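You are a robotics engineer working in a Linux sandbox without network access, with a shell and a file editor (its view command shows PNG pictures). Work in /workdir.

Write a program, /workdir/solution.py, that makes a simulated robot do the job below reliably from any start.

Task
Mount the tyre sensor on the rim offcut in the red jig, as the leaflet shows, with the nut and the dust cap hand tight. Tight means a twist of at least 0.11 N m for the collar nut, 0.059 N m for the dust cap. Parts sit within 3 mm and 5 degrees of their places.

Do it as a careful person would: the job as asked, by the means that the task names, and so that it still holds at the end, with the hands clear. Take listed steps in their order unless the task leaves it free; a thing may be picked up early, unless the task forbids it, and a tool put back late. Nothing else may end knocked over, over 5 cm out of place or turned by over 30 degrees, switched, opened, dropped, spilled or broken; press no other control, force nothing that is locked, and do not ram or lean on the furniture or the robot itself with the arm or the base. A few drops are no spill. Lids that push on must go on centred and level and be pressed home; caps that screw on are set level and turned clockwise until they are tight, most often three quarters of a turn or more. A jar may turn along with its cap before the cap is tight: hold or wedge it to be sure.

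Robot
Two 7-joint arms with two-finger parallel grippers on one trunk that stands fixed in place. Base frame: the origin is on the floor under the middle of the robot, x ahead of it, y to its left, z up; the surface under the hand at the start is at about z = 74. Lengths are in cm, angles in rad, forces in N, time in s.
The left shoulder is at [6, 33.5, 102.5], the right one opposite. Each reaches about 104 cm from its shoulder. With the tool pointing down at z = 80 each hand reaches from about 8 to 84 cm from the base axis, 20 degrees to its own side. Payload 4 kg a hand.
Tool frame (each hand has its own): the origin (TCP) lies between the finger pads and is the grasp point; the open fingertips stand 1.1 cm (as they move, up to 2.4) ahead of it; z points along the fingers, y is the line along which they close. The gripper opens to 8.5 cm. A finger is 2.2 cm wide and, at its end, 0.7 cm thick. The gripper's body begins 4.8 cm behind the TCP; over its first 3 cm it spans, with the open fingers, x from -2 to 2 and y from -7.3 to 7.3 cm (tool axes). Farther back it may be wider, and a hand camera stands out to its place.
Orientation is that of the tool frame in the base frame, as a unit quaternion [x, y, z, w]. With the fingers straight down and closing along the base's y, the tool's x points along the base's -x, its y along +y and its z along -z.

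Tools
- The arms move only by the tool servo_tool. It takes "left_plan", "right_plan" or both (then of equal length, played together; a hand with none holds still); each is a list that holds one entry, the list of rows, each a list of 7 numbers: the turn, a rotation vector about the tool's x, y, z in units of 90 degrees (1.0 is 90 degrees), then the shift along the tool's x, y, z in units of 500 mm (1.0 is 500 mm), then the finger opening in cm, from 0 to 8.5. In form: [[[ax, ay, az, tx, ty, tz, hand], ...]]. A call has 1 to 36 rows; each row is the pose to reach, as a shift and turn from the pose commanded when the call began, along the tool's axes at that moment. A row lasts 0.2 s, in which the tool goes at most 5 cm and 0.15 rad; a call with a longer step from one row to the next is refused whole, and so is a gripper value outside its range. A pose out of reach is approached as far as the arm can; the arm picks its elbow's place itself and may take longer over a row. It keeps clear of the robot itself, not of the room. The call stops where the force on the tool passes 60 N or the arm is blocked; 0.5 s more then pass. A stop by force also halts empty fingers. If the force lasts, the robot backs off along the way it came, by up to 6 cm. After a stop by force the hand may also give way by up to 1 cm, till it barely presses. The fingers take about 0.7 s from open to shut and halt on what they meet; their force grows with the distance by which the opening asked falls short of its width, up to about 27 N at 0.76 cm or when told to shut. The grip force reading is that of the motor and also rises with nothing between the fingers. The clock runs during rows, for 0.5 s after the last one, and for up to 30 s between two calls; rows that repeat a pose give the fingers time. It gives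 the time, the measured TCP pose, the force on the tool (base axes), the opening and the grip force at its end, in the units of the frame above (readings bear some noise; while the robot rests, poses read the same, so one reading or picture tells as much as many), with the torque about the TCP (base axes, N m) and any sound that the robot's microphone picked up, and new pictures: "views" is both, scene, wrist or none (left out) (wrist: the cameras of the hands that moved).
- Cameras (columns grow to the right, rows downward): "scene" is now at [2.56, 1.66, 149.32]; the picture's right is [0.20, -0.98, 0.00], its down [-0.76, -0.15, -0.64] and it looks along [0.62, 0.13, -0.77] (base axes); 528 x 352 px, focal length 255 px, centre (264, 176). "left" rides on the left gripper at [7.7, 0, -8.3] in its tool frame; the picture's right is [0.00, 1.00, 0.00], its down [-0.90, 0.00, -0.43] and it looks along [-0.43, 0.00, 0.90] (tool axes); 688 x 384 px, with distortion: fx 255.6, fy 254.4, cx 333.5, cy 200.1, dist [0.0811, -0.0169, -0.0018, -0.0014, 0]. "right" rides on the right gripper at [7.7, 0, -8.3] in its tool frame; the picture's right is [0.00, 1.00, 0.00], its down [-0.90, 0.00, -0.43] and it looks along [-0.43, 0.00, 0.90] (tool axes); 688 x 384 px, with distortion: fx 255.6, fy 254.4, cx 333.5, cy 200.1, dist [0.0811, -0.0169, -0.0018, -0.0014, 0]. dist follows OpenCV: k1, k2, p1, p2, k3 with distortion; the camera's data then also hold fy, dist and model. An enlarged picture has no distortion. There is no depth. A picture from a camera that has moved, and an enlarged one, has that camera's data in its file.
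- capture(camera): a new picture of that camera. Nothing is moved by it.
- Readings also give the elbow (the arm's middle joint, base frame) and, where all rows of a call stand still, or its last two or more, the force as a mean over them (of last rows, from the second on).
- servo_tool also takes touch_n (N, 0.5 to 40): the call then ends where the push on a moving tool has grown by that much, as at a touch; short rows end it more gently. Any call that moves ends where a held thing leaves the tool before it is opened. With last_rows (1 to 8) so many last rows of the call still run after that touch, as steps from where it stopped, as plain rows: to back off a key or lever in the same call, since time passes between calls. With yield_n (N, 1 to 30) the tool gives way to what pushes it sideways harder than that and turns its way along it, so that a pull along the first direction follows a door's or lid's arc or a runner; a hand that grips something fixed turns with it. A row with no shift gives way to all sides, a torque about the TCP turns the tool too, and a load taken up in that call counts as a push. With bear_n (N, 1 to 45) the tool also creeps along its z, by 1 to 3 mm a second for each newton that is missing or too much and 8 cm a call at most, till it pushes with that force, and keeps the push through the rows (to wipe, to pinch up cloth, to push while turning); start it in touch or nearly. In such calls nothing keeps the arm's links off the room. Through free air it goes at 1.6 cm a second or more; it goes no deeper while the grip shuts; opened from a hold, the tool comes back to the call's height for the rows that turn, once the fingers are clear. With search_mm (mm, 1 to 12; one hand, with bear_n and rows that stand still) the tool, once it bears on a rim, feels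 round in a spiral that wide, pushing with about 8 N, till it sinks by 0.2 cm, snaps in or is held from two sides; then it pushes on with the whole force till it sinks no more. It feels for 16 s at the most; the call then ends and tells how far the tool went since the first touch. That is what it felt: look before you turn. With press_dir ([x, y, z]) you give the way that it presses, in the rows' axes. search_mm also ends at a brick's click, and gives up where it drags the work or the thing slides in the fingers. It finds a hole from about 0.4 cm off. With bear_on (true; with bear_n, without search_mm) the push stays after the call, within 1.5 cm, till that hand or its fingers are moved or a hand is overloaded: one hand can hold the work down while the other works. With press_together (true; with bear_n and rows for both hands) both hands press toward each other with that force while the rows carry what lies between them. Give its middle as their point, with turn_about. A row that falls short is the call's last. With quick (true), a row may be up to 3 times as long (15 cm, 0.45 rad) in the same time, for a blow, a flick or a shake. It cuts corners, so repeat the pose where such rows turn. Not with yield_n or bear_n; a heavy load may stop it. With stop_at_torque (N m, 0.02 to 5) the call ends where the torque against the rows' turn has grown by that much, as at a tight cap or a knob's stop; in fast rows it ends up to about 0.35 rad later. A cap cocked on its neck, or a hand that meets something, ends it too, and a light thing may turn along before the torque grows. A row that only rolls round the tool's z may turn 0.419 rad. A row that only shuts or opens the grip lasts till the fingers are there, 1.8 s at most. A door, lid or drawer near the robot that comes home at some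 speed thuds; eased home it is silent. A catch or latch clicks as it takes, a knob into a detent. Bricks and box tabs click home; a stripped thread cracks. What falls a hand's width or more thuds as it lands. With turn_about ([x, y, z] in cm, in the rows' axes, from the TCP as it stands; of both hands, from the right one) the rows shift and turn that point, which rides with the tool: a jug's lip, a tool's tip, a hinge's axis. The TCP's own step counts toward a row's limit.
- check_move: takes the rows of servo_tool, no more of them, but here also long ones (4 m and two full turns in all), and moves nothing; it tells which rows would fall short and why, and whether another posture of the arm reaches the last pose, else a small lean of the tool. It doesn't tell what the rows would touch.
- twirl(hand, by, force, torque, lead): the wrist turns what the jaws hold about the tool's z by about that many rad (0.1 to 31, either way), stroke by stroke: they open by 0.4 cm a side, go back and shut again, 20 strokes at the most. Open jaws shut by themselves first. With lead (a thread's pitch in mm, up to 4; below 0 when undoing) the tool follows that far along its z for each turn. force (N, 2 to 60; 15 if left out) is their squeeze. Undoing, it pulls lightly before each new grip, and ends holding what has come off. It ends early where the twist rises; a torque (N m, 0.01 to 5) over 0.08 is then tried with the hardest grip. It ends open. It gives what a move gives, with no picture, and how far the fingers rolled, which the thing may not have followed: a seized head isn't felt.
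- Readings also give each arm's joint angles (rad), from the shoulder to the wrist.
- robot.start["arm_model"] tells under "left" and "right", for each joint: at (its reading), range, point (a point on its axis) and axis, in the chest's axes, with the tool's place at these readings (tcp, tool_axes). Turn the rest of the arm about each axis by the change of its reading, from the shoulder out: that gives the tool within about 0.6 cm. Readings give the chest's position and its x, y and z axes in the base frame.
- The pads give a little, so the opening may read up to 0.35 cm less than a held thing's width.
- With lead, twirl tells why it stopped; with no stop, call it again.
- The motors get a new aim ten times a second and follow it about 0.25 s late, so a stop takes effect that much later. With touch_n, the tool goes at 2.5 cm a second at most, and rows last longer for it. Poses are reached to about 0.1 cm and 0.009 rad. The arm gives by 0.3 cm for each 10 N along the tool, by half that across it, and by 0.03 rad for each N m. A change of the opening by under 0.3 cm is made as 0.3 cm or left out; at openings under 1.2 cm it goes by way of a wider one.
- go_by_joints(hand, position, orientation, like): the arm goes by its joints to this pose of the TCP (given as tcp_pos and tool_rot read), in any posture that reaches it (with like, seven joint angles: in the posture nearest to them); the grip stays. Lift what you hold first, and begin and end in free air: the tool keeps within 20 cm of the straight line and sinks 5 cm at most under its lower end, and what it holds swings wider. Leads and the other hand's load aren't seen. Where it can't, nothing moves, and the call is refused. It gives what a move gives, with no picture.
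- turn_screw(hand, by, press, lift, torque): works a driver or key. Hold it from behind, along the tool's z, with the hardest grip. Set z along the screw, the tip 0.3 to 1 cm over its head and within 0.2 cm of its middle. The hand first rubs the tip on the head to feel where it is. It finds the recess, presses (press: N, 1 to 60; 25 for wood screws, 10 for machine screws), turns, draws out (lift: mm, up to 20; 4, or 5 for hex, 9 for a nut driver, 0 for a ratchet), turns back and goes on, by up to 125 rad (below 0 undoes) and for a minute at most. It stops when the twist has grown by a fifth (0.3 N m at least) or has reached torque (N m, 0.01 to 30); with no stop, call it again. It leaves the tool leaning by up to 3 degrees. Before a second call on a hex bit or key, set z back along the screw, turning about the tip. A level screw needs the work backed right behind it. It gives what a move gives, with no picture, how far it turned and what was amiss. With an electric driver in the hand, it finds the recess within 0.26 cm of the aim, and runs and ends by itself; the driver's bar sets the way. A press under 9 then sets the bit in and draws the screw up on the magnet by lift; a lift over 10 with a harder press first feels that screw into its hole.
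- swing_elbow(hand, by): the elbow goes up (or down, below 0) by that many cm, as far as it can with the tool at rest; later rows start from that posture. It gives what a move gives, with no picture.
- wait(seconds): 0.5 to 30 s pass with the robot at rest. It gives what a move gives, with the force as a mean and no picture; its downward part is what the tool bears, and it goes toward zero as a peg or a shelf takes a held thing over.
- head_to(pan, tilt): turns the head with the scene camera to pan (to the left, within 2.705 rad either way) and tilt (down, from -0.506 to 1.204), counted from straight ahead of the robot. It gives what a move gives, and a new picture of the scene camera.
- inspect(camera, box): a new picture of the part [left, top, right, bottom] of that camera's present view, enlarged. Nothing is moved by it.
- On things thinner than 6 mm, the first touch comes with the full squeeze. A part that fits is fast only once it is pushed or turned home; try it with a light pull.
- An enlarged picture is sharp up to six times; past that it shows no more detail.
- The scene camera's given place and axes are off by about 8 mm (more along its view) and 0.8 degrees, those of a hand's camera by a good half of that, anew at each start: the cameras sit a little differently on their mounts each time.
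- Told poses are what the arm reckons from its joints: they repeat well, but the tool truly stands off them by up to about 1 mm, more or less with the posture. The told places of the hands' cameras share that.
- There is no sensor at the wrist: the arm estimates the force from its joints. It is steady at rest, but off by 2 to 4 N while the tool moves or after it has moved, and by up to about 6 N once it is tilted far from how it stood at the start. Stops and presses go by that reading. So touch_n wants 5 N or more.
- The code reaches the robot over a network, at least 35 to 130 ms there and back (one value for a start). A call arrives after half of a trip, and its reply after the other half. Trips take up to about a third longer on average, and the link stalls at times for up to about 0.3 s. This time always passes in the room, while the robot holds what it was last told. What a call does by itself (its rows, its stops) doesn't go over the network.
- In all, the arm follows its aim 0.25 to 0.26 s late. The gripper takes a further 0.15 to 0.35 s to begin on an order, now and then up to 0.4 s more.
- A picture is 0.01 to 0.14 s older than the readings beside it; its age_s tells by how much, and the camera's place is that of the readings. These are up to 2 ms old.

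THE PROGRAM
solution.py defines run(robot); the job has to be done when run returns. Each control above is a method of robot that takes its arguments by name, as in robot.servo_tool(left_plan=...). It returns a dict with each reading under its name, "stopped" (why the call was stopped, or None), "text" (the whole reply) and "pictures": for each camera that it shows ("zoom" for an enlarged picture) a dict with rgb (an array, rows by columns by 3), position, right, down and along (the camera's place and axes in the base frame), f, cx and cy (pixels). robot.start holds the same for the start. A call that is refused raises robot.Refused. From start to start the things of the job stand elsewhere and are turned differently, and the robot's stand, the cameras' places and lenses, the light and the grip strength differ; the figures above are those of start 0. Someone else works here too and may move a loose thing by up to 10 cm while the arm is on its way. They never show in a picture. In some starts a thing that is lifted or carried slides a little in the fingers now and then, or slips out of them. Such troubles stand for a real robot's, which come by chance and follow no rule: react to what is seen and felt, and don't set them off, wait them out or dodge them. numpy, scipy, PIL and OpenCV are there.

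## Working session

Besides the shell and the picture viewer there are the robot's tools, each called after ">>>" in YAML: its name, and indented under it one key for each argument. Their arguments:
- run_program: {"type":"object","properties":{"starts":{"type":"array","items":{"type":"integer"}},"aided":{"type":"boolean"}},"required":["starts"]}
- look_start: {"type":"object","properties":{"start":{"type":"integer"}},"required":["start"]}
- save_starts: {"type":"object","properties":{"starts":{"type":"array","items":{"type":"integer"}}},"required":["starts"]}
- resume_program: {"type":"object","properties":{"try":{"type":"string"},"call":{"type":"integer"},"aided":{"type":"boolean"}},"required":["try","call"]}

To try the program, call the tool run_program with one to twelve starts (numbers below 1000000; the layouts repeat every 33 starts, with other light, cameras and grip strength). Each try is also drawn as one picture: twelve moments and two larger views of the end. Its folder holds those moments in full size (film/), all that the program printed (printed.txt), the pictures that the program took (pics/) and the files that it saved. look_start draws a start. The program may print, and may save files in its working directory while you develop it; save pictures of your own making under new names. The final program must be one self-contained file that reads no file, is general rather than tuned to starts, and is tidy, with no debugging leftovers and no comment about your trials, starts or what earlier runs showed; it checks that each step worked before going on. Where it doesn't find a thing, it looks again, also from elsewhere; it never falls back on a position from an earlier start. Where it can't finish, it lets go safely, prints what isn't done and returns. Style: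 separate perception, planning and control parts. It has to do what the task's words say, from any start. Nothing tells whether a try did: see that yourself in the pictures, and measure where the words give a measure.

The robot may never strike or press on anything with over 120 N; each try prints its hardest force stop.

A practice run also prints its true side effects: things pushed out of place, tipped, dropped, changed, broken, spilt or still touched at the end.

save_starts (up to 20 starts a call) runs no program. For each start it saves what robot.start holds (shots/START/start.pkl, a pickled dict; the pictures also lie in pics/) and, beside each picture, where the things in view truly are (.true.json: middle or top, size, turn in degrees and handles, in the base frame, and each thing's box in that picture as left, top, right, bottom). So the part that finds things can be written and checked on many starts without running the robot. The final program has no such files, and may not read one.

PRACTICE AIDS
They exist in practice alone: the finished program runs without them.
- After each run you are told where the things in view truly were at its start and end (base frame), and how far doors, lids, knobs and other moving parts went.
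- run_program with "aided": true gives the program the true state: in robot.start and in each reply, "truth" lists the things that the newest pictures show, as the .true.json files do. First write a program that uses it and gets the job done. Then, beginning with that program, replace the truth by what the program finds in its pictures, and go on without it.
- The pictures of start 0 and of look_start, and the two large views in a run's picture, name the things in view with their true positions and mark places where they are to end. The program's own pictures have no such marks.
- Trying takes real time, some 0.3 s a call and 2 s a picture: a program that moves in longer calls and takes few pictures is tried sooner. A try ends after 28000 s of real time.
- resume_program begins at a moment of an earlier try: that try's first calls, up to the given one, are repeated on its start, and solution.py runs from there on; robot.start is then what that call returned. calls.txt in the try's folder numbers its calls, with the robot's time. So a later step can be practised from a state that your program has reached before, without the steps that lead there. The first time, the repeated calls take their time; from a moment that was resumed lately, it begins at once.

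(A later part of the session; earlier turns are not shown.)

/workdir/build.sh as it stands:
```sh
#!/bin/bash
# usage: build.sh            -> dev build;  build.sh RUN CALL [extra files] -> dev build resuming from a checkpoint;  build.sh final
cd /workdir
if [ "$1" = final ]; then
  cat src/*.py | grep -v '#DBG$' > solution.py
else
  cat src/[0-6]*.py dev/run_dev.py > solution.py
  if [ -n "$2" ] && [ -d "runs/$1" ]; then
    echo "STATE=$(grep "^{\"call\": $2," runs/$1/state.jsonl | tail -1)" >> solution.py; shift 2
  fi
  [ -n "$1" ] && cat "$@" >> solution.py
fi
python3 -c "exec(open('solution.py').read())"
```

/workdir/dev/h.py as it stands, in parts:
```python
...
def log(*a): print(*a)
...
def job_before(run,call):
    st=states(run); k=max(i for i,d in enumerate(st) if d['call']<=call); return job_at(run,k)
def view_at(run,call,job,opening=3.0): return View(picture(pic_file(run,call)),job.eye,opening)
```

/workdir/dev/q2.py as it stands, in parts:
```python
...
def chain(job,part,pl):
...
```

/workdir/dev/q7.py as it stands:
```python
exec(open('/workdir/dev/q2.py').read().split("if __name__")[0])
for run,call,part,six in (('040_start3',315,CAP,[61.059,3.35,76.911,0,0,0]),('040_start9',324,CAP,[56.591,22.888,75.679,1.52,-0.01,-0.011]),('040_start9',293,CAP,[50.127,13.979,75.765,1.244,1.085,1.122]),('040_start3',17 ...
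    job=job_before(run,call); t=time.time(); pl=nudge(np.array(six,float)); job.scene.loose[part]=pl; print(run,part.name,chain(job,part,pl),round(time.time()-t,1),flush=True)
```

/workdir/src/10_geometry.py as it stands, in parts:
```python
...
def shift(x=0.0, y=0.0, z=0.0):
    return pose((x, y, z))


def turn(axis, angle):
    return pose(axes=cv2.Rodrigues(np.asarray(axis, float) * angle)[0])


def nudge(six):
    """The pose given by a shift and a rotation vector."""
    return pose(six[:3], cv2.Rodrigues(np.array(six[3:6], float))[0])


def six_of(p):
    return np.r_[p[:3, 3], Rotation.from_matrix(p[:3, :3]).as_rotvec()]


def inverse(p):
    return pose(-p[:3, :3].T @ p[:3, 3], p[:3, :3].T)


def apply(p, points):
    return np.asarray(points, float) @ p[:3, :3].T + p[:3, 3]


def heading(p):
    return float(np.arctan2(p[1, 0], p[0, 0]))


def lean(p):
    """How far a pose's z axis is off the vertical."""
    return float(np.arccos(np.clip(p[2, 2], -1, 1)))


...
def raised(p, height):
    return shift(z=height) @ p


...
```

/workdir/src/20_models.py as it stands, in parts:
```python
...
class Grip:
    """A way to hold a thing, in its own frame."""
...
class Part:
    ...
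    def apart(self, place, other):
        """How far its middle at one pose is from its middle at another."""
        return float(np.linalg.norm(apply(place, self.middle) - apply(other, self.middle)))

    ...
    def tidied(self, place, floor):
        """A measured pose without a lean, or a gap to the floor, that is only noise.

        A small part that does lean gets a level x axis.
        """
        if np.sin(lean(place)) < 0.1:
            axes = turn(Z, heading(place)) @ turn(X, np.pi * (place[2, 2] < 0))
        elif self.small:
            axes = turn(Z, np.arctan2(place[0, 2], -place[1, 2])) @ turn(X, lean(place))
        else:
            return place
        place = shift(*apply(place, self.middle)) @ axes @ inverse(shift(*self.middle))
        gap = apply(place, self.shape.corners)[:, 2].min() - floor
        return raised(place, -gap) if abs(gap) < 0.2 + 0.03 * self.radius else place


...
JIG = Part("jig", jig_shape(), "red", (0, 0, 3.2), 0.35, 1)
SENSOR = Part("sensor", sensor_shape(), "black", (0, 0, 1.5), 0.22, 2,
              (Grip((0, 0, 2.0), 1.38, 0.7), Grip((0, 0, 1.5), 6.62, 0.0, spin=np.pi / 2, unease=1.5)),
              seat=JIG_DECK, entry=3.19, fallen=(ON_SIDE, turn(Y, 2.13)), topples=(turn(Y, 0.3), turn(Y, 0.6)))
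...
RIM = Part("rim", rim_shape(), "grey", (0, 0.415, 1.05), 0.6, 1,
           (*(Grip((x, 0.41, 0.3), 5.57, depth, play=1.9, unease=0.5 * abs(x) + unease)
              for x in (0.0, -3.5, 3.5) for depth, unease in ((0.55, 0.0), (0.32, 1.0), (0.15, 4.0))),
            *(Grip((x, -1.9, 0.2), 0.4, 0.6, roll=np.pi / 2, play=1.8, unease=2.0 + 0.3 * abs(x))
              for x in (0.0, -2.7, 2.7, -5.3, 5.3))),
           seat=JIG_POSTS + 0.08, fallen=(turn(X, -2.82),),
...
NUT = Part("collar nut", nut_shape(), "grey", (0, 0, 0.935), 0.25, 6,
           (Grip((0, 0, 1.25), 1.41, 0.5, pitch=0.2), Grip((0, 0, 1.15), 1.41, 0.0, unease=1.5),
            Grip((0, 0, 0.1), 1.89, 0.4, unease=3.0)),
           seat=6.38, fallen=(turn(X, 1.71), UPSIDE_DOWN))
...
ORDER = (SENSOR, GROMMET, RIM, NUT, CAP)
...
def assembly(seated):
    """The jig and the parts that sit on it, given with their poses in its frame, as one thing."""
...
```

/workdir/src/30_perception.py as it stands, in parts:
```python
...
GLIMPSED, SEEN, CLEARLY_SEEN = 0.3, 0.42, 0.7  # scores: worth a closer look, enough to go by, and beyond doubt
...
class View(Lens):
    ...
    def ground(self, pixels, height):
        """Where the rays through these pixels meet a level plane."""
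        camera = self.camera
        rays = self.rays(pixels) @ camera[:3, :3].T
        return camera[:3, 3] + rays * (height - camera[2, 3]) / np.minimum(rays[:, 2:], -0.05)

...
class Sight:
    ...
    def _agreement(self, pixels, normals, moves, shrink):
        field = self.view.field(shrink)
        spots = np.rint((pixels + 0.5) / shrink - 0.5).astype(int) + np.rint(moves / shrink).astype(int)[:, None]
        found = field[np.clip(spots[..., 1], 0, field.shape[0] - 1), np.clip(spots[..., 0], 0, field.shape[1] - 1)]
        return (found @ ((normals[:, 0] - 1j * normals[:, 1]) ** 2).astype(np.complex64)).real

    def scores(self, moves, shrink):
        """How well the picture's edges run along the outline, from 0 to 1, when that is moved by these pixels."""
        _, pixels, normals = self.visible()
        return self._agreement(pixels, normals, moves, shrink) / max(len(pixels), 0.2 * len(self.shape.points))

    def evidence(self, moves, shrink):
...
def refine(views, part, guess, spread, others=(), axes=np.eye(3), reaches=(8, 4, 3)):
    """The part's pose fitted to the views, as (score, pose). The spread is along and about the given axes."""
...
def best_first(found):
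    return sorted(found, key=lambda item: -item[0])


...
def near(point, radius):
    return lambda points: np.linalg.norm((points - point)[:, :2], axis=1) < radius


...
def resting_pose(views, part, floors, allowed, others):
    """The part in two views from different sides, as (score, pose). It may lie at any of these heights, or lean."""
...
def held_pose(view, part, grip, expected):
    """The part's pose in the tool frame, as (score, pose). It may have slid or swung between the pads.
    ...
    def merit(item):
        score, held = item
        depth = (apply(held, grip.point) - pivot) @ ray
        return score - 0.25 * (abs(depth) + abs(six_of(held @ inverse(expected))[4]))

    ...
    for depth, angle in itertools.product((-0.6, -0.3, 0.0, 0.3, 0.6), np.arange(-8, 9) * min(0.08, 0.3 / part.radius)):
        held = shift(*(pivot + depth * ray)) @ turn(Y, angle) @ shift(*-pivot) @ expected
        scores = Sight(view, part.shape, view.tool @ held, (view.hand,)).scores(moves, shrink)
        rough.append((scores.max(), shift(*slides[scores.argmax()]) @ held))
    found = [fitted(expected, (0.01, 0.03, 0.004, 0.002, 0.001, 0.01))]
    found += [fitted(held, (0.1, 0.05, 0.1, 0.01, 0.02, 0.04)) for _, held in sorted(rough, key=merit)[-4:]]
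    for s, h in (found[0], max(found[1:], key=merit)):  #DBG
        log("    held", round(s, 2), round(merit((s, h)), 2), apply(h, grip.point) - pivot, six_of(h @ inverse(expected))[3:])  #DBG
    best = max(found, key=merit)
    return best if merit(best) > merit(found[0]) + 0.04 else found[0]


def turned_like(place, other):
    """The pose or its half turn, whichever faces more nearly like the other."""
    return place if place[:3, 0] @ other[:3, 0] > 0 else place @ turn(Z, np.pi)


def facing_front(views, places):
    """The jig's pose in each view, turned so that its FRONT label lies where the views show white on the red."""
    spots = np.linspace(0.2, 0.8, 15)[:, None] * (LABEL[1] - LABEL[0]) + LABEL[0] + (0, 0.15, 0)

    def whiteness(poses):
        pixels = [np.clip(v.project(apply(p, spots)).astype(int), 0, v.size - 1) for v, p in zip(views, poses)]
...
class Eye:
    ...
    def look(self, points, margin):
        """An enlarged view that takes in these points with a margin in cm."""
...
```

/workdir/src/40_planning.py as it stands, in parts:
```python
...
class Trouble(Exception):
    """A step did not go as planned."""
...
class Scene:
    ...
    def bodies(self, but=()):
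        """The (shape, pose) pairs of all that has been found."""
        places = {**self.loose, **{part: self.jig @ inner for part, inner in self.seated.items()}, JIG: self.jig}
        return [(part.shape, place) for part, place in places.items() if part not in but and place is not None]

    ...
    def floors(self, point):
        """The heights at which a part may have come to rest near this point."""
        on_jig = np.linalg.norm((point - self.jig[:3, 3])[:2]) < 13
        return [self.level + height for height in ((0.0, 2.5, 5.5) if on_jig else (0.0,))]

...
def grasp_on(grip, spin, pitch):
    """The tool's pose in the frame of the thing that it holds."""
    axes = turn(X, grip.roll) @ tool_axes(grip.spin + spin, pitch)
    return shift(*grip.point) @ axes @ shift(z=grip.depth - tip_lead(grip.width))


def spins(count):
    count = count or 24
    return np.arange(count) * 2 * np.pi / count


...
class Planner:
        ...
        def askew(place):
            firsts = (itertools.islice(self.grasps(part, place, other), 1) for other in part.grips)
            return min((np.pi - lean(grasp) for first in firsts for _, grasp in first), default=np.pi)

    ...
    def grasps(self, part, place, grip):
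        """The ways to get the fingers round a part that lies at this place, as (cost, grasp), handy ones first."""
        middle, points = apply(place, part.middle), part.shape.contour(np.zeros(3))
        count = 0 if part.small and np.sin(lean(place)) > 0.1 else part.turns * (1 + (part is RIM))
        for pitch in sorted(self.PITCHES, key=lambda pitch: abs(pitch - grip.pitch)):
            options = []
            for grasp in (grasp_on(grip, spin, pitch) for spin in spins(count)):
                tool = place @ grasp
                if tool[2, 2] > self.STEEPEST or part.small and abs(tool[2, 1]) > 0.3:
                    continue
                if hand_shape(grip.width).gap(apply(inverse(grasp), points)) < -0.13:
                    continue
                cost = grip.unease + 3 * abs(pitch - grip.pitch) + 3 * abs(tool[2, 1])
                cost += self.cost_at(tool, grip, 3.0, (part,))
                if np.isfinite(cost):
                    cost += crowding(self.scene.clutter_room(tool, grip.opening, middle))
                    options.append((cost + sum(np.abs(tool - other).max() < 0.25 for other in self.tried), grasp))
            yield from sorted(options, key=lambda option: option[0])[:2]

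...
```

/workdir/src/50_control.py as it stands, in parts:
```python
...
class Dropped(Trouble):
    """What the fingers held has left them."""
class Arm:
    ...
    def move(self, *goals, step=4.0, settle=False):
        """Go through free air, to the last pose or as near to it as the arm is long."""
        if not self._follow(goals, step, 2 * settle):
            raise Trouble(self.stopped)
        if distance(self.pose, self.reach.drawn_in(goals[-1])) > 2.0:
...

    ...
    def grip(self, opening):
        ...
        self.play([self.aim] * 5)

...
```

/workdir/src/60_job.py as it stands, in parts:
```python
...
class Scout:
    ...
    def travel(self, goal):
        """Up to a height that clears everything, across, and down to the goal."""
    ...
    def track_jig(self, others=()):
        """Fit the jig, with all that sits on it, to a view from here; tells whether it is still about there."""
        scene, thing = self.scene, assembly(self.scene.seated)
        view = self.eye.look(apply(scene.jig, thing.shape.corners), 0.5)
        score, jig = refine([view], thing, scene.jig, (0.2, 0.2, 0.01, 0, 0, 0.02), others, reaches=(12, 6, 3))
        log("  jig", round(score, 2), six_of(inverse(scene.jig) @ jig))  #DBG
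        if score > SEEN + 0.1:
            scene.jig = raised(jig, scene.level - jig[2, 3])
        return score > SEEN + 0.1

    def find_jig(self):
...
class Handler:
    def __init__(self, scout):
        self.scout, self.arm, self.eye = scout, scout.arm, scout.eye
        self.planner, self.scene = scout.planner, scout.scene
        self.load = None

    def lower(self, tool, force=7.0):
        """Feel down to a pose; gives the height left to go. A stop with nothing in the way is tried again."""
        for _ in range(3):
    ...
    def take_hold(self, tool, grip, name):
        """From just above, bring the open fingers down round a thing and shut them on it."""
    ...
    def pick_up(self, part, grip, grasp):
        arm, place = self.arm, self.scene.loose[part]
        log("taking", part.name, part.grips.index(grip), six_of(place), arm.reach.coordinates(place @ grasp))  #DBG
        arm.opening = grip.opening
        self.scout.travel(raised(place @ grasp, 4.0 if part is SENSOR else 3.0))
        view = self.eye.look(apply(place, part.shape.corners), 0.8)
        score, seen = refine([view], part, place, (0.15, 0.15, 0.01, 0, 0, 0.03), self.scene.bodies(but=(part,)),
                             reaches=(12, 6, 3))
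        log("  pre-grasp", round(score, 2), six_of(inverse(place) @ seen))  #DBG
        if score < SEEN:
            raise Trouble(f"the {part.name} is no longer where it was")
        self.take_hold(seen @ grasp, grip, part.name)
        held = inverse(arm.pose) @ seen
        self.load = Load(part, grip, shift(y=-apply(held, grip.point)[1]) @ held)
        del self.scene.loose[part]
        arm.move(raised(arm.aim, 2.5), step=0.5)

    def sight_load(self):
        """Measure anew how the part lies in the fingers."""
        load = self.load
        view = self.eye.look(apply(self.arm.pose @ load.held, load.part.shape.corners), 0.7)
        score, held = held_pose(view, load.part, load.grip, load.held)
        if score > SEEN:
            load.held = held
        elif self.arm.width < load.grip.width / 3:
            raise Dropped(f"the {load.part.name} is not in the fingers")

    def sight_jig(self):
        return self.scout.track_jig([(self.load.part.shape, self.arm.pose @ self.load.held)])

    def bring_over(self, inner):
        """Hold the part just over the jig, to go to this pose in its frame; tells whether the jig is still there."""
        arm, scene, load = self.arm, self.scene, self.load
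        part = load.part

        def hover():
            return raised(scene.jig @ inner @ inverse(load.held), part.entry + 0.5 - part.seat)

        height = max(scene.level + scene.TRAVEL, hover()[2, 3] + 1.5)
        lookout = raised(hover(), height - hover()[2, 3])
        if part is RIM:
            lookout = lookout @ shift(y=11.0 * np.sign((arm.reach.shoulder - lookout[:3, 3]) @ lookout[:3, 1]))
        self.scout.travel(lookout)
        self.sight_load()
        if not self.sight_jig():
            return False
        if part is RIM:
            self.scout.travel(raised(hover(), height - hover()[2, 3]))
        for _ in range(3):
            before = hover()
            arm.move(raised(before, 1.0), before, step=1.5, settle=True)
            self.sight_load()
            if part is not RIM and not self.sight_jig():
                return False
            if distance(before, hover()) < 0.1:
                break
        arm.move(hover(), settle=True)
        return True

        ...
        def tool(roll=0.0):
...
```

View /workdir/pics/m.png

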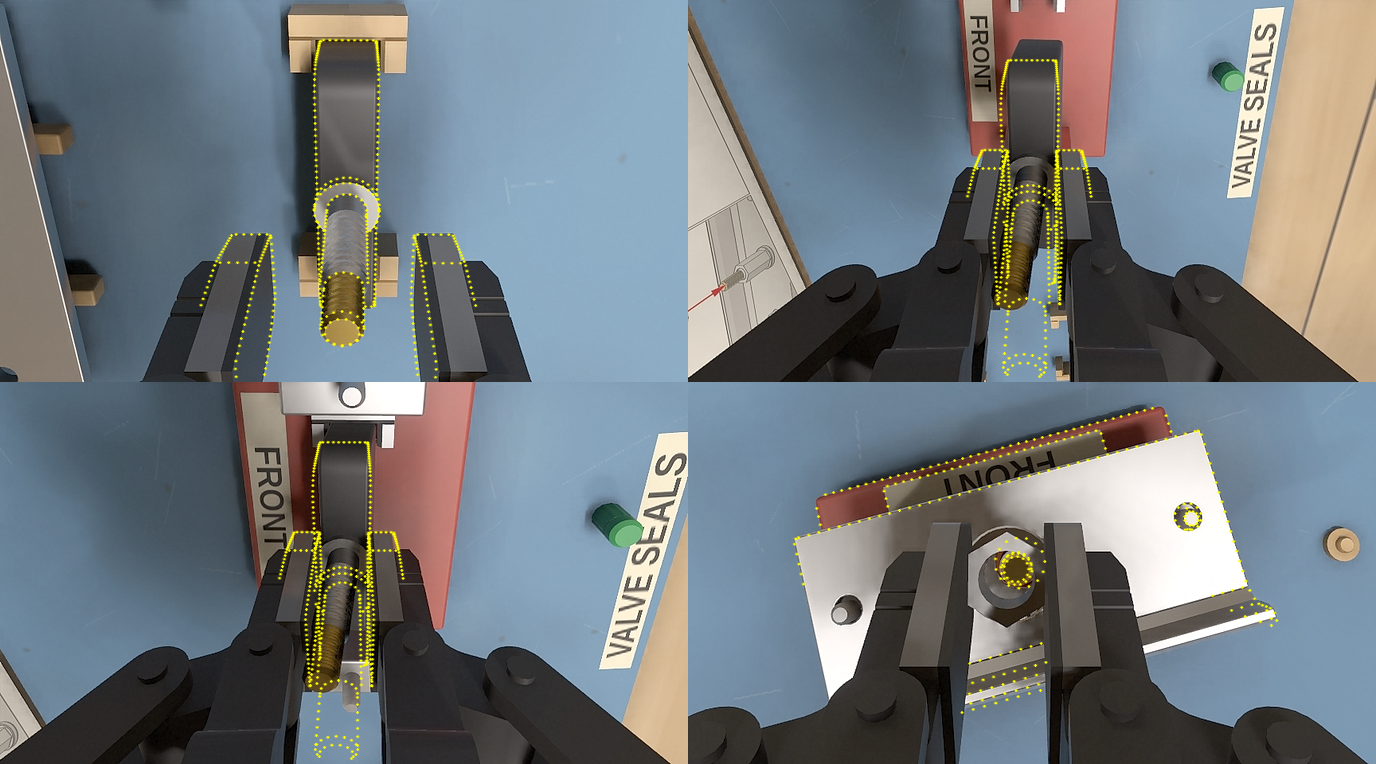

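```bash
cd /workdir && cat > dev/q10.py <<'E'
exec(open('/workdir/dev/h.py').read())
import re,collections
print({p.name:len(p.shape.points) for p in (JIG,*ORDER)})
H=collections.defaultdict(list); J=collections.defaultdict(list)
for f in sorted(glob.glob('/workdir/runs/04[0-4]_*/log.txt')):
    part=None; L=open(f).read().split('\n')
    for i,l in enumerate(L):
        m=re.search(r'taking (\D+) ',l)
        if m: part=m.group(1)
        if ' held ' in l and ' held ' in L[i+1] and '!!' not in l and 'slack' not in l and 'slack' not in L[i+1] and l.split()[0]==L[i+1].split()[0]:
            a,b=l.split(),L[i+1].split()
            s=float(b[2]) if float(b[3])>float(a[3])+0.04 else float(a[2])
            H[part].append((s,f.split('/')[-2],a[0]))
        m=re.match(r' *(\d+)   jig ([\d.]+)',l)
        if m: J[part].append((float(m.group(2)),f.split('/')[-2],m.group(1)))
for name,D in (('held',H),('jig',J)):
    for k,v in D.items():
        v.sort(); print(name,k,len(v),np.percentile([x[0] for x in v],[5,25,50]),[(x[0],x[1][1:3]+'/'+x[1][9:],x[2]) for x in v[:7]])
run='044_start52'
job=job_before(run,28); held=inverse(grasp_on(SENSOR.grips[0],0,0))
v=view_at(run,33,job,1.44); out=[]
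for dz,rx,ry in itertools.product((0.6,0.9,1.2),(-0.15,-0.08,0.08,0.15),(-0.1,0,0.1)):
    pv=apply(held,(0,0,3.0)); h=shift(z=dz)@shift(*pv)@turn(X,rx)@turn(Y,ry)@shift(*-pv)@held
    s2,p2=refine([v],SENSOR,v.tool@h,(0.2,0.1,0.2,0.05,0.05,0.05),(),v.tool[:3,:3],(10,5,3)); h=inverse(v.tool)@p2
    out.append((s2,apply(h,(0,0,2.0))-apply(held,(0,0,2.0)),six_of(h@inverse(held))[3:]))
for o in best_first(out)[:5]: print(o)
E
OMP_NUM_THREADS=1 timeout 570 python3 -u dev/q10.py
```

```text
{'jig': 1436, 'sensor': 500, 'grommet': 280, 'rim': 543, 'collar nut': 382, 'dust cap': 208}
held sensor 76 [0.36 0.66 0.69] [(0.33, '44/52', '33'), (0.34, '44/52', '101'), (0.34, '44/52', '67'), (0.35, '44/52', '135'), (0.36, '44/52', '36'), (0.36, '44/52', '70'), (0.37, '44/52', '138')]
held grommet 67 [0.67 0.72 0.75] [(0.65, '44/53', '59'), (0.66, '42/40', '60'), (0.66, '42/40', '63'), (0.67, '42/47', '59'), (0.67, '43/46', '107'), (0.68, '42/47', '62'), (0.68, '43/46', '104')]
held rim 71 [0.69 0.72 0.76] [(0.64, '41/21', '105'), (0.67, '42/37', '97'), (0.68, '44/42', '86'), (0.69, '42/35', '95'), (0.69, '42/41', '104'), (0.7, '40/9', '174'), (0.7, '42/44', '93')]
held collar nut 72 [0.59 0.67 0.71] [(0.49, '40/20', '183'), (0.55, '40/9', '226'), (0.56, '40/9', '229'), (0.57, '44/54', '120'), (0.6, '40/20', '164'), (0.61, '44/54', '117'), (0.62, '42/47', '119')]
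held dust cap 70 [0.63 0.66 0.69] [(0.56, '42/44', '184'), (0.59, '40/9', '442'), (0.61, '44/51', '159'), (0.62, '44/38', '174'), (0.64, '40/20', '314'), (0.64, '42/35', '164'), (0.64, '44/67', '205')]
jig sensor 81 [0.54 0.8  0.83] [(0.09, '44/52', '204'), (0.13, '40/3', '54'), (0.14, '41/17', '35'), (0.17, '44/36', '54'), (0.54, '44/51', '53'), (0.73, '43/46', '97'), (0.74, '40/3', '38')]
jig grommet 69 [0.73 0.79 0.81] [(0.06, '41/21', '70'), (0.08, '41/17', '68'), (0.7, '44/53', '63'), (0.71, '44/53', '60'), (0.75, '42/34', '62'), (0.75, '44/67', '76'), (0.76, '44/45', '101')]
jig rim 56 [0.05 0.22 0.68] [(0.01, '41/21', '106'), (0.05, '41/12', '114'), (0.05, '41/12', '118'), (0.05, '41/12', '122'), (0.06, '41/12', '126'), (0.06, '41/12', '130'), (0.09, '41/21', '116')]
jig collar nut 86 [0.41 0.6  0.66] [(0.04, '41/12', '179'), (0.05, '41/21', '209'), (0.35, '44/52', '280'), (0.4, '44/52', '285'), (0.41, '44/52', '290'), (0.42, '44/52', '295'), (0.55, '42/48', '126')]
jig dust cap 76 [0.67 0.7  0.73] [(0.06, '41/21', '259'), (0.6, '42/33', '165'), (0.64, '44/45', '199'), (0.66, '42/44', '185'), (0.67, '43/46', '220'), (0.69, '40/20', '315'), (0.69, '41/12', '240')]
jig None 6 [0.74 0.75 0.77] [(0.74, '41/12', '24'), (0.74, '44/45', '24'), (0.77, '41/12', '30'), (0.77, '42/46', '30'), (0.77, '44/45', '30'), (0.8, '42/46', '24')]
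(0.761930525302887, array([0.18, 0.11, 1.26]), array([-0.09, -0.01,  0.01]))
(0.7607062458992004, array([0.18, 0.11, 1.26]), array([-0.09, -0.01,  0.01]))
(0.7563462257385254, array([0.18, 0.1 , 1.26]), array([-0.09, -0.01,  0.01]))
(0.7520714998245239, array([0.14, 0.1 , 1.29]), array([-0.09, -0.01,  0.01]))
(0.6565189957618713, array([0.07, 0.1 , 1.1 ]), array([-0.09, -0.06,  0.  ]))
```

```bash
cd /workdir && python3 - <<'E'
def sub(p,a,b):
    s=open(p).read(); assert s.count(a)==1,(p,a,s.count(a)); open(p,'w').write(s.replace(a,b))
sub('src/20_models.py','''        """A measured pose without a lean, or a gap to the floor, that is only noise.

        A small part that does lean gets a level x axis.
        """
        if np.sin(lean(place)) < 0.1:
            axes = turn(Z, heading(place)) @ turn(X, np.pi * (place[2, 2] < 0))
        elif self.small:
            axes = turn(Z, np.arctan2(place[0, 2], -place[1, 2])) @ turn(X, lean(place))
        else:
            return place
        place = shift(*apply(place, self.middle)) @ axes @ inverse(shift(*self.middle))
        gap =''','''        """A measured pose without a lean, or a gap to the floor, that is only noise."""
        if np.sin(lean(place)) < 0.1:
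            axes = turn(Z, heading(place)) @ turn(X, np.pi * (place[2, 2] < 0))
            place = shift(*apply(place, self.middle)) @ axes @ inverse(shift(*self.middle))
        elif not self.small:
            return place
        gap =''')
sub('src/40_planning.py','''        count = 0 if part.small and np.sin(lean(place)) > 0.1 else part.turns * (1 + (part is RIM))
''','''        if part.small and np.sin(lean(place)) > 0.1:
            angles = np.arctan2(place[2, 1], place[2, 0]) + spins(0)  # from the one that closes along a level line
        else:
            angles = spins(part.turns * (1 + (part is RIM)))
''')
sub('src/40_planning.py','''for spin in spins(count)):''','''for spin in angles):''')
sub('src/30_perception.py','''        return self._agreement(pixels, normals, moves, shrink) / max(len(pixels), 0.2 * len(self.shape.points))
''','''        fewest = min(0.2 * len(self.shape.points), 250)
        return self._agreement(pixels, normals, moves, shrink) / max(len(pixels), fewest)
''')
sub('src/30_perception.py','''    best = max(found, key=merit)
    return best if merit(best) > merit(found[0]) + 0.04 else found[0]
''','''    best = max(found, key=merit)
    return best if merit(best) > merit(found[0]) + 0.04 else found[0]


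def sagged_pose(view, part, grip, expected):
    """Like held_pose, for a part that has slid down to the fingertips and may hang askew."""
    pivot, found = shift(*apply(expected, grip.point)), []
    for sag, roll, angle in itertools.product(np.arange(1, 5) * 0.4, (-0.1, 0.0, 0.1), np.arange(-2, 3) * 0.15):
        held = pivot @ turn(X, roll) @ turn(Y, angle) @ shift(z=sag) @ inverse(pivot) @ expected
        found.append(refine([view], part, view.tool @ held, (0.2, 0.1, 0.2, 0.05, 0.05, 0.05), (), view.tool[:3, :3],
                            (10, 5, 3)))
    score, place = best_first(found)[0]
    return score, inverse(view.tool) @ place
''')
sub('src/60_job.py','''        """Measure anew how the part lies in the fingers."""
        load = self.load
        view = self.eye.look(apply(self.arm.pose @ load.held, load.part.shape.corners), 0.7)
        score, held = held_pose(view, load.part, load.grip, load.held)
        if score > SEEN:
            load.held = held
        elif self.arm.width < load.grip.width / 3:
            raise Dropped(f"the {load.part.name} is not in the fingers")

    def sight_jig(self):
        return self.scout.track_jig([(self.load.part.shape, self.arm.pose @ self.load.held)])
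''','''        """Measure anew how the part lies in the fingers; tells whether it could be made out."""
        load = self.load
        view = self.eye.look(apply(self.arm.pose @ load.held, load.part.shape.corners), 0.7)
        score, held = held_pose(view, load.part, load.grip, load.held)
        if score < SEEN and self.arm.width < load.grip.width / 3:
            raise Dropped(f"the {load.part.name} is not in the fingers")
        if score < SEEN + 0.1:
            sagged = sagged_pose(view, load.part, load.grip, load.held)
            log("    sagged", round(sagged[0], 2), apply(sagged[1], load.grip.point) - apply(load.held, load.grip.point), six_of(sagged[1] @ inverse(load.held))[3:])  #DBG
            score, held = sagged if sagged[0] > SEEN + 0.2 else (score, held)
        if score > SEEN:
            load.held = held
        return score > SEEN

    def check_load(self):
        if not self.sight_load():
            raise Trouble(f"the {self.load.part.name} lies awry in the fingers")

    def sight_jig(self):
        return self.scout.track_jig([(self.load.part.shape, self.arm.pose @ self.load.held)])
''')
sub('src/60_job.py','''        self.scout.travel(lookout)
        self.sight_load()
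''','''        self.scout.travel(lookout)
        self.check_load()
''')
sub('src/60_job.py','''            arm.move(raised(before, 1.0), before, step=1.5, settle=True)
            self.sight_load()
''','''            arm.move(raised(before, 1.0), before, step=1.5, settle=True)
            self.check_load()
''')
sub('src/60_job.py','''        if score < SEEN:
            raise Trouble(f"the {part.name} is no longer where it was")
        self.take_hold(''','''        if score < SEEN:
            if self.missed is None or part.apart(place, self.missed) > 0.3:
                self.missed = place
                raise Trouble(f"the {part.name} is no longer where it was")
            seen = place
        self.take_hold(''')
sub('src/60_job.py','''        self.load = None

    def lower(''','''        self.load = None
        self.missed = None  # where a part last failed to show from close by; if it is found there again, it is there

    def lower(''')
E
cat > dev/q11.py <<'E'
exec(open('/workdir/dev/q2.py').read().split("if __name__")[0])
run='044_start52'
job=job_before(run,28); held=inverse(grasp_on(SENSOR.grips[0],0,0))
for c in (33,36,101):
    v=view_at(run,c,job,1.44); t=time.time(); s,h=sagged_pose(v,SENSOR,SENSOR.grips[0],held); print(s,apply(h,(0,0,2.0))-apply(held,(0,0,2.0)),six_of(h@inverse(held))[3:],time.time()-t)
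job=job_before(run,280); sc=job.scene
v=view_at(run,280,job,1.39); th=assembly(sc.seated)
print(refine([v],th,sc.jig,(0.2,0.2,0.01,0,0,0.02),(),reaches=(12,6,3))[0])
for d in ((0.7,0),(0,0.7),(1.5,0),(0,-2),(3,3)): print(d,refine([v],th,shift(*d)@sc.jig,(0.2,0.2,0.01,0,0,0.02),(),reaches=(12,6,3))[0])
run='044_start66'; part=NUT; calls=(147,149)
job=job_before(run,calls[0]); vs=[view_at(run,c,job,1.0) for c in calls]; sc=job.scene
mid=np.mean([v.ground([v.size/2],sc.level+1.0)[0] for v in vs],axis=0); sc.loose.pop(part,None)
s,pl=resting_pose(vs,part,sc.floors(mid),near(mid,2.4),sc.bodies(but=(part,))); print(s,six_of(pl)); sc.loose[part]=pl
v=view_at(run,151,job,2.8); print(refine([v],part,pl,(0.15,0.15,0.01,0,0,0.03),(),reaches=(12,6,3))[0])
print(chain(job,part,pl))
E
OMP_NUM_THREADS=1 timeout 570 python3 -u dev/q11.py;  OMP_NUM_THREADS=1 timeout 570 python3 -u dev/q7.py
```

```text
0.7628955841064453 [0.17 0.11 1.29] [-0.09 -0.    0.01] 1.1436548233032227
0.6655351519584656 [0.2  0.11 1.29] [-0.1   0.01  0.  ] 1.1322972774505615
0.7610120177268982 [0.17 0.11 1.25] [-0.09 -0.01  0.01] 1.1224420070648193
0.8043275475502014
(0.7, 0) 0.2591516673564911
(0, 0.7) 0.4473097622394562
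(1.5, 0) 0.13817571103572845
(0, -2) 0.4249546229839325
(3, 3) 0.040329184383153915
  flat collar nut [(65, 0.55, array([70.89,  1.12,  1.02,  0.46, -1.9 , -1.49]))]
  leaning collar nut [(65, 0.55, array([70.89,  1.12,  1.02,  0.46, -1.9 , -1.49])), (17, 0.45, array([69.47,  2.58,  0.78,  1.27,  0.75,  0.39]))]
0.5463266670703888 [70.89  1.12 76.21  0.46 -1.9  -1.49]
0.5245364904403687
['g1 lean0.29', '-> 1.71 drop 0.0 lean0.31 [56.96 19.7 ]', 'g1 lean0.91', '-> 0.00 drop 0.0 lean0.80 [56.5 20.5]', 'g0 lean0.20', 'placed 0.8']
040_start3 dust cap ['g0 lean0.20', 'placed 0.9'] 4.1
040_start9 dust cap ['g0 lean0.12', '-> 1.57 drop 0.0 lean0.17 [56.11 19.82]', 'g1 lean0.97', '-> 0.00 drop 0.0 lean0.60 [50.5  7. ]', 'g0 lean0.10', 'placed 0.9'] 21.2
040_start9 dust cap ['g0 lean0.04', '-> 1.57 drop 0.0 lean0.07 [56.11 21.32]', 'g1 lean0.67', '-> 0.00 drop 0.0 lean0.90 [55.  17.5]', 'g0 lean0.10', 'placed 0.9'] 19.1
040_start3 collar nut ['g1 lean0.05', '-> 1.71 drop 0.0 lean0.01 [55.   16.93]', 'g1 lean0.91', '-> 0.00 drop 0.0 lean0.80 [56.5 19. ]', 'g0 lean0.20', 'placed 0.8'] 15.1
040_start9 rim ['g1 lean0.00', 'placed 0.3'] 0.3
```

```bash
cd /workdir && sed -i 's/        if score > SEEN + 0.1:\n            scene.jig = raised/X/' src/60_job.py && python3 - <<'E'
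def sub(p,a,b):
    s=open(p).read(); assert s.count(a)==1,(p,a,s.count(a)); open(p,'w').write(s.replace(a,b))
sub('src/60_job.py','''        if score > SEEN + 0.1:
            scene.jig = raised(jig, scene.level - jig[2, 3])
        return score > SEEN + 0.1
''','''        there = score > SEEN + 0.15
        if there:
            scene.jig = raised(jig, scene.level - jig[2, 3])
        return there
''')
E
grep CHECKPOINT runs/044_start66/log.txt | head -7 | tr '\n' ' '; ./build.sh 044_start66 113
```

```text
 21 CHECKPOINT  48 CHECKPOINT  74 CHECKPOINT 101 CHECKPOINT 113 CHECKPOINT 153 CHECKPOINT 161 CHECKPOINT 
```

>>> resume_program:
  try: "044_start66"
  call: 113

```text
start 66: the program ran to its end; ended at 845 s after 192 calls; force stops 0; side effects: none; picture: runs/045_start66/film.png
truly, at the start (base frame, cm): valve jig middle [72.2, 14.9, 78.3], turned 95.0 degrees; upright tyre sensor middle [60.0, 29.0, 78.7], turned -90.0 degrees; sealing grommet middle [68.0, -7.0, 76.3], turned -90.0 degrees; wheel rim offcut middle [70.9, 31.0, 76.9], turned -90.0 degrees; collar nut middle [70.8, -13.9, 76.0], turned -67.0 degrees; dust cap middle [49.1, -3.5, 75.9], turned -3.0 degrees; blue parts board middle [63.0, 9.0, 75.1], turned -90.0 degrees
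truly, at the end (base frame, cm): valve jig middle [72.2, 14.9, 78.3], turned 95.0 degrees; upright tyre sensor middle [72.2, 14.9, 80.5], turned -86.0 degrees; wheel rim offcut middle [71.8, 14.9, 81.4], turned 94.0 degrees; collar nut middle [72.2, 14.9, 81.8], turned 149.0 degrees; dust cap middle [72.2, 14.9, 83.9], turned 16.0 degrees; blue parts board middle [63.0, 9.0, 75.1], turned -90.0 degrees; valve mount leaflet middle [89.8, 9.0, 87.3], turned -90.0 degrees
```

```bash
cd /workdir && cut -c1-170 runs/045_start66/log.txt | grep -v -e slack -e lowered | head -70; ./build.sh 044_start52 21
```

```text
113 CHECKPOINT
117   flat collar nut [(0, 0.0, array([  0.   ,   0.   , -75.201,   0.   ,   0.   ,   0.   ]))]
117   leaning collar nut [(0, 0.0, array([  0.   ,   0.   , -75.201,   0.   ,   0.   ,   0.   ])), (-27, -0.15, array([71.722,  9.497,  1.945, -3.099, -0.   , -0.03 ]))]
125 candidate collar nut 0.47 [47.984  8.766 76.147  1.712 -0.082 -0.062]
129   flat collar nut [(0, 0.0, array([  0.   ,   0.   , -75.201,   0.   ,   0.   ,   0.   ]))]
129   leaning collar nut [(0, 0.0, array([  0.   ,   0.   , -75.201,   0.   ,   0.   ,   0.   ])), (-99, 0.23, array([47.841,  8.348,  0.914,  0.352,  0.073,  0.496]))]
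129 candidate collar nut 0.4 [70.879  1.307 76.301  0.782 -1.882 -1.634]
133   flat collar nut [(127, 0.67, array([70.874,  1.134,  0.981,  0.435, -1.891, -1.474]))]
133   leaning collar nut [(127, 0.67, array([70.874,  1.134,  0.981,  0.435, -1.891, -1.474])), (127, 0.67, array([70.873,  1.135,  0.98 ,  0.434, -1.89 , -1.474]))]
133 taking collar nut 1 [70.874  1.134 76.212  0.435 -1.891 -1.474] [69.591  2.45  78.424 -0.206 -0.201  2.344]
135   pre-grasp 0.56 [-0.014 -0.002 -0.056 -0.001 -0.003  0.   ]
137   gripped 1.44 [ 0.051 -0.046 -0.105 -0.001 -0.     0.002] [ 0.2 -1.3  4.4]
138 parking collar nut [56.963 19.698 76.161  0.207 -2.024 -1.615] [56.029 21.317 78.448 -0.268 -0.154  2.092]
139    !! stopped in row 12 (left hand): the held thing left the tool; the commanded pose is now the measured one
139 TROUBLE Dropped('a part slipped out of the fingers') 0.0 [56.02 21.31 83.7 ]
141 CHECKPOINT
145   flat collar nut [(93, 0.62, array([58.192, 18.17 ,  0.995,  0.834, -1.868, -1.61 ]))]
145   leaning collar nut [(93, 0.62, array([58.192, 18.17 ,  0.996,  0.834, -1.868, -1.61 ])), (93, 0.62, array([58.192, 18.17 ,  0.996,  0.834, -1.868, -1.61 ]))]
153 candidate collar nut 0.55 [58.158 18.125 76.146  0.838 -1.844 -1.621]
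157   flat collar nut [(93, 0.6, array([58.199, 18.157,  0.968,  0.828, -1.86 , -1.619]))]
157   leaning collar nut [(94, 0.6, array([58.198, 18.159,  0.965,  0.826, -1.856, -1.621])), (93, 0.6, array([58.2  , 18.156,  0.969,  0.828, -1.861, -1.618]))]
157 taking collar nut 1 [58.192 18.17  76.175  0.834 -1.868 -1.61 ] [55.896 20.229 77.49  -0.614 -0.684  2.41 ]
159   pre-grasp 0.68 [-0.084 -0.007 -0.006 -0.     0.002 -0.   ]
161   gripped 0.0 [-0.027 -0.056  0.069 -0.002  0.005 -0.001] [ 1.8 -2.8  1.7]
161 TROUBLE Trouble('the fingers did not close on the collar nut') 0.0 [56.02 20.3  77.42]
163 CHECKPOINT
167   flat collar nut [(0, 0.0, array([  0.   ,   0.   , -75.201,   0.   ,   0.   ,   0.   ]))]
167   leaning collar nut [(0, 0.0, array([  0.   ,   0.   , -75.201,   0.   ,   0.   ,   0.   ]))]
175 candidate collar nut 0.64 [72.596  8.475 76.304  0.11  -2.328 -2.012]
179   flat collar nut [(0, 0.0, array([  0.   ,   0.   , -75.201,   0.   ,   0.   ,   0.   ]))]
179   leaning collar nut [(0, 0.0, array([  0.   ,   0.   , -75.201,   0.   ,   0.   ,   0.   ])), (0, -0.25, array([73.024, 10.464,  2.001,  0.   ,  0.   ,  0.   ]))]
179 candidate collar nut 0.55 [47.093  5.882 76.167  1.325  1.344  1.134]
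183   flat collar nut [(0, 0.0, array([  0.   ,   0.   , -75.201,   0.   ,   0.   ,   0.   ]))]
183   leaning collar nut [(0, 0.0, array([  0.   ,   0.   , -75.201,   0.   ,   0.   ,   0.   ])), (-90, 0.25, array([47.874,  8.217,  0.751,  0.419,  0.125,  0.518]))]
187   flat collar nut [(43, 0.54, array([63.542,  9.784,  0.891,  0.662, -2.013, -1.745]))]
187   leaning collar nut [(45, 0.55, array([63.532,  9.78 ,  0.926,  0.611, -2.009, -1.713])), (43, 0.54, array([63.542,  9.784,  0.891,  0.662, -2.013, -1.745]))]
191   flat collar nut [(41, 0.5, array([63.584,  9.801,  0.96 ,  0.672, -2.023, -1.724]))]
191   leaning collar nut [(43, 0.5, array([63.584,  9.801,  0.961,  0.672, -2.024, -1.724])), (42, 0.5, array([63.584,  9.801,  0.963,  0.672, -2.026, -1.723]))]
199 candidate collar nut 0.63 [63.581  9.725 76.153  0.657 -2.004 -1.747]
203   flat collar nut [(71, 0.56, array([63.603,  9.815,  0.951,  0.658, -2.03 , -1.72 ]))]
203   leaning collar nut [(72, 0.56, array([63.603,  9.815,  0.951,  0.659, -2.031, -1.72 ])), (71, 0.56, array([63.603,  9.815,  0.951,  0.658, -2.03 , -1.72 ]))]
204   jig 0.72 [ 0.071 -0.207 -0.004  0.     0.     0.004]
204 taking collar nut 1 [63.603  9.815 76.205  0.659 -2.031 -1.72 ] [61.783 12.331 77.466 -0.759 -0.549  2.197]
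206   pre-grasp 0.72 [-0.071  0.023  0.152 -0.     0.004 -0.001]
208   gripped 1.6 [ 0.054 -0.005 -0.004  0.002  0.001 -0.002] [ 2.2 -1.7  1.5]
209 parking collar nut [56.5   20.5   75.201  0.     0.     2.094] [54.942 19.606 78.021  0.398 -0.693  0.525]
212     held 0.32 0.32 [0.016 0.008 0.012] [-0.012 -0.     0.015]
212     held 0.72 0.71 [0.079 0.013 0.099] [-0.02  -0.023  0.013]
217 CHECKPOINT
222   flat collar nut [(223, 0.84, array([56.559, 20.552,  0.011, -0.   , -0.008,  0.007]))]
222 taking collar nut 0 [56.552 20.552 75.201  0.     0.     0.007] [56.165 20.549 78.36   0.001 -0.2    3.148]
224   pre-grasp 0.84 [-0.019 -0.016  0.006  0.     0.    -0.005]
226   gripped 1.4 [-0.035  0.005  0.04  -0.002  0.     0.003] [-0.6 -1.8  1.1]
227 placing collar nut 0.79 [71.864 15.208 84.694 -0.086 -0.181  2.708]
229     held 0.68 0.68 [ 0.056 -0.008  0.041] [-0.002  0.     0.002]
229     held 0.68 0.68 [ 0.062 -0.007  0.043] [-0.004  0.008  0.002]
230   jig 0.84 [-0.083  0.027  0.007  0.     0.    -0.005]
232     held 0.7 0.7 [ 0.006 -0.     0.003] [-0.001  0.     0.001]
232     held 0.71 0.7 [ 0.012 -0.    -0.005] [-0.002  0.007 -0.   ]
233   jig 0.85 [-0.002 -0.021  0.007  0.     0.     0.001]
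236   part above its seat by 0.0 [0.011 0.008]
241   twirl None [0.121 0.058 0.189]
244   twirl None [0.044 0.04  0.209]
247   twirl None [0.036 0.067 0.139]
250   twirl the twist at the wrist rose to the torque asked for [0.053 0.036 0.019]
256   snug [1.56, 1.48, 1.4, 1.44, 1.52]
262    !! left hand out of reach, approached as far as the arm can: row 11 (row 11: joint 7 at its end (1 is at the shoulder); short by 0.2 cm and 0.175 rad)
264   inspect jig 0.5 [-0.042  0.013 -0.     0.     0.    -0.001]
264   check collar nut 0.66 [ 0.034  0.038  5.719 -0.013 -0.001 -2.716]
264   check rim 0.9 [ 0.035  0.023  5.343 -0.028  0.003 -0.014]
```

>>> resume_program:
  try: "044_start52"
  call: 21

```text
start 52: the program ran to its end; ended at 564 s after 168 calls; force stops 0; side effects: none; picture: runs/046_start52/film.png
truly, at the start (base frame, cm): valve jig middle [60.6, -6.4, 78.3], turned 85.0 degrees; upright tyre sensor middle [60.0, 19.0, 78.7], turned -90.0 degrees; sealing grommet middle [68.0, -17.0, 76.3], turned -90.0 degrees; wheel rim offcut middle [70.9, 21.0, 76.9], turned -90.0 degrees; collar nut middle [73.3, -23.3, 76.0], turned -73.0 degrees; dust cap middle [50.0, -3.9, 75.9], turned -50.0 degrees; blue parts board middle [63.0, -1.0, 75.1], turned -90.0 degrees; valve mount leaflet middle [90.1, 2.8, 87.3], turned -90.0 degrees
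truly, at the end (base frame, cm): valve jig middle [60.6, -6.4, 78.3], turned 85.0 degrees; sealing grommet middle [60.6, -6.3, 80.5], turned -132.0 degrees; wheel rim offcut middle [60.2, -6.3, 81.4], turned 85.0 degrees; collar nut middle [60.6, -6.3, 81.8], turned -113.0 degrees; dust cap middle [60.6, -6.3, 83.9], turned -58.0 degrees; blue parts board middle [63.0, -1.0, 75.1], turned -90.0 degrees; valve mount leaflet middle [90.1, 2.8, 87.3], turned -90.0 degrees
```

```bash
cd /workdir && cut -c1-150 runs/046_start52/log.txt | grep -v -e slack -e lowered -e flat -e twirl | head -32; python3 - <<'E'
def sub(p,a,b):
    s=open(p).read(); assert s.count(a)==1,(p,a,s.count(a)); open(p,'w').write(s.replace(a,b))
sub('src/20_models.py','''           (Grip((0, 0, 1.25), 1.41, 0.5, pitch=0.2), Grip((0, 0, 1.15), 1.41, 0.0, unease=1.5),
            Grip((0, 0, 0.1), 1.89, 0.4, unease=3.0)),''','''           (Grip((0, 0, 1.25), 1.41, 0.5, pitch=0.2), Grip((0, 0, 0.85), 1.41, 0.05, unease=1.0),
            Grip((0, 0, 1.15), 1.41, 0.0, unease=2.5), Grip((0, 0, 0.1), 1.89, 0.4, unease=3.0)),''')
E
cat dev/p3.py; cat > dev/q12.py <<'E'
exec(open('/workdir/dev/q2.py').read().split("if __name__")[0])
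job=job_before('045_start66',150)
for six in ([70.874,1.134,76.212,0.435,-1.891,-1.474],[58.192,18.17,76.175,0.834,-1.868,-1.61],[63.603,9.815,76.205,0.659,-2.031,-1.72]):
    t=time.time(); pl=nudge(np.array(six,float)); job.scene.loose[NUT]=pl; job.planner.tried=[]; print(chain(job,NUT,pl),round(time.time()-t,1),flush=True)
E
OMP_NUM_THREADS=1 timeout 570 python3 -u dev/q12.py
```

```text
 21 CHECKPOINT
 26 taking sensor 0 [60.049 19.022 75.179  0.     0.     1.577] [60.049 19.022 78.928  0.     0.     1.577]
 28   pre-grasp 0.82 [ 0.012  0.017  0.001  0.     0.    -0.002]
 30   gripped 1.44 [-0.037  0.052  0.009 -0.004 -0.001 -0.003] [-0.4 -1.3  0.5]
 31 placing sensor 0.07 [60.665 -6.319 80.719  0.002  0.004  1.497]
 33     held 0.35 0.35 [-0.002  0.113 -0.002] [ 0.011  0.    -0.012]
 33     held 0.44 0.34 [0.413 0.04  0.533] [-0.021 -0.233 -0.004]
 33     sagged 0.75 [-0.072  0.057  1.311] [-0.054 -0.009  0.004]
 34   jig 0.85 [ 0.003 -0.016  0.001  0.     0.     0.   ]
 36     held 0.72 0.72 [-0.    -0.012 -0.   ] [ 0.002  0.    -0.002]
 36     held 0.72 0.71 [ 0.002 -0.013 -0.003] [ 0.002  0.    -0.001]
 37   jig 0.8 [ 0.018  0.038  0.002  0.     0.    -0.   ]
 39   part above its seat by 0.05 [-0.024 -0.064]
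 47   inspect jig 0.81 [-0.03  -0.029 -0.013  0.     0.    -0.   ]
 47   check sensor 0.79 [-0.009  0.06   1.711  0.002  0.    -0.001]
 47 STEP fit the sensor None
 47 CHECKPOINT
 52   jig 0.11 [ 0.009  0.032  0.     0.     0.    -0.   ]
 52 taking grommet 0 [ 68.046 -16.957  76.023   0.      0.      0.   ] [ 67.61  -16.521  78.136  -0.212  -0.212   2.356]
 54   pre-grasp 0.86 [ 0.015  0.005 -0.007  0.     0.     0.   ]
 56   gripped 1.8 [-0.059  0.013  0.022  0.001 -0.003  0.001] [-1.1 -0.9  1.3]
 57 placing grommet 0.95 [60.666 -5.703 82.253 -0.296  0.022  1.493]
 59     held 0.34 0.34 [-0.008 -0.017 -0.006] [ 0.  0. -0.]
 59     held 0.74 0.71 [-0.181  0.007 -0.   ] [-0.004  0.025  0.003]
 60   jig 0.84 [ 0.003  0.016  0.001  0.     0.    -0.   ]
 62     held 0.73 0.73 [ 0.  0. -0.] [ 0.  0. -0.]
 62     held 0.73 0.73 [-0.001 -0.     0.001] [ 0.001  0.    -0.001]
 63   jig 0.84 [ 0.017 -0.     0.     0.     0.    -0.   ]
 66   part above its seat by -0.06 [-0.005 -0.005]
 74   inspect jig 0.79 [-0.022 -0.011 -0.014  0.     0.     0.   ]
 74   check grommet 0.78 [-0.033 -0.003  4.963  0.009  0.016 -2.356]
 74   check sensor 0.77 [-0.025  0.031  1.719 -0.001 -0.     0.001]
exec(open('/workdir/dev/q2.py').read().split("if __name__")[0])
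rng=np.random.default_rng(int(sys.argv[1]))
for k,part in zip((0,1,3,4,5),ORDER):
  if len(sys.argv)>2 and part.name[0] not in sys.argv[2]: continue
  for tilt in part.flat_tilts[1:]:
    for rep in range(3):
        job=job_at('033_start5',k); sc=job.scene; sc.loose.pop(part,None)
        spots=np.c_[rng.uniform(52,80,999),rng.uniform(-12,38,999),np.full(999,sc.level)]; spot=spots[sc.bare_room(part)(spots)>part.radius*0.7+1][0]
        pl=part.tidied(upright(spot,rng.uniform(0,6.28))@part.resting(tilt),sc.level); t=time.time()
        print(part.name,round(lean(tilt),2),spot[:2],chain(job,part,pl),round(time.time()-t,1),flush=True)
['g1 lean0.92', '-> 0.00 drop 0.0 lean0.80 [56.5 20.5]', 'g0 lean0.20', 'placed 0.8'] 13.4
['g1 lean0.52', '-> 1.71 drop 0.0 lean0.51 [56.96 19.7 ]', 'g1 lean0.91', '-> 0.00 drop 0.0 lean0.80 [56.5 20.5]', 'g0 lean0.20', 'placed 0.8'] 21.4
['g1 lean0.94', '-> 0.00 drop 0.0 lean0.80 [56.5 20.5]', 'g0 lean0.20', 'placed 0.8'] 9.1
```

```bash
cd /workdir && ./build.sh; cat > dev/sum.sh <<'E'
#!/bin/bash
# one line of troubles per start of a batch
for d in /workdir/runs/$1_start*; do
  echo "$(basename $d): pecks $(grep -c 'above its seat' $d/log.txt) | $(grep -e TROUBLE -e sagged -e parking -e 'find jig' -e 'slide jig' -e 'STEP .* [a-z]*$' $d/log.txt | grep -v 'None$' | sed -E "s/TROUBLE (Trouble|Dropped)//; s/\[.*//; s/ +/ /g; s/a part slipped out of the fingers/slip/; s/is no longer where it was/moved/" | tr '\n' ';' | cut -c1-${2:-420})"
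done
E
chmod +x dev/sum.sh
```

```text
(no output)
```

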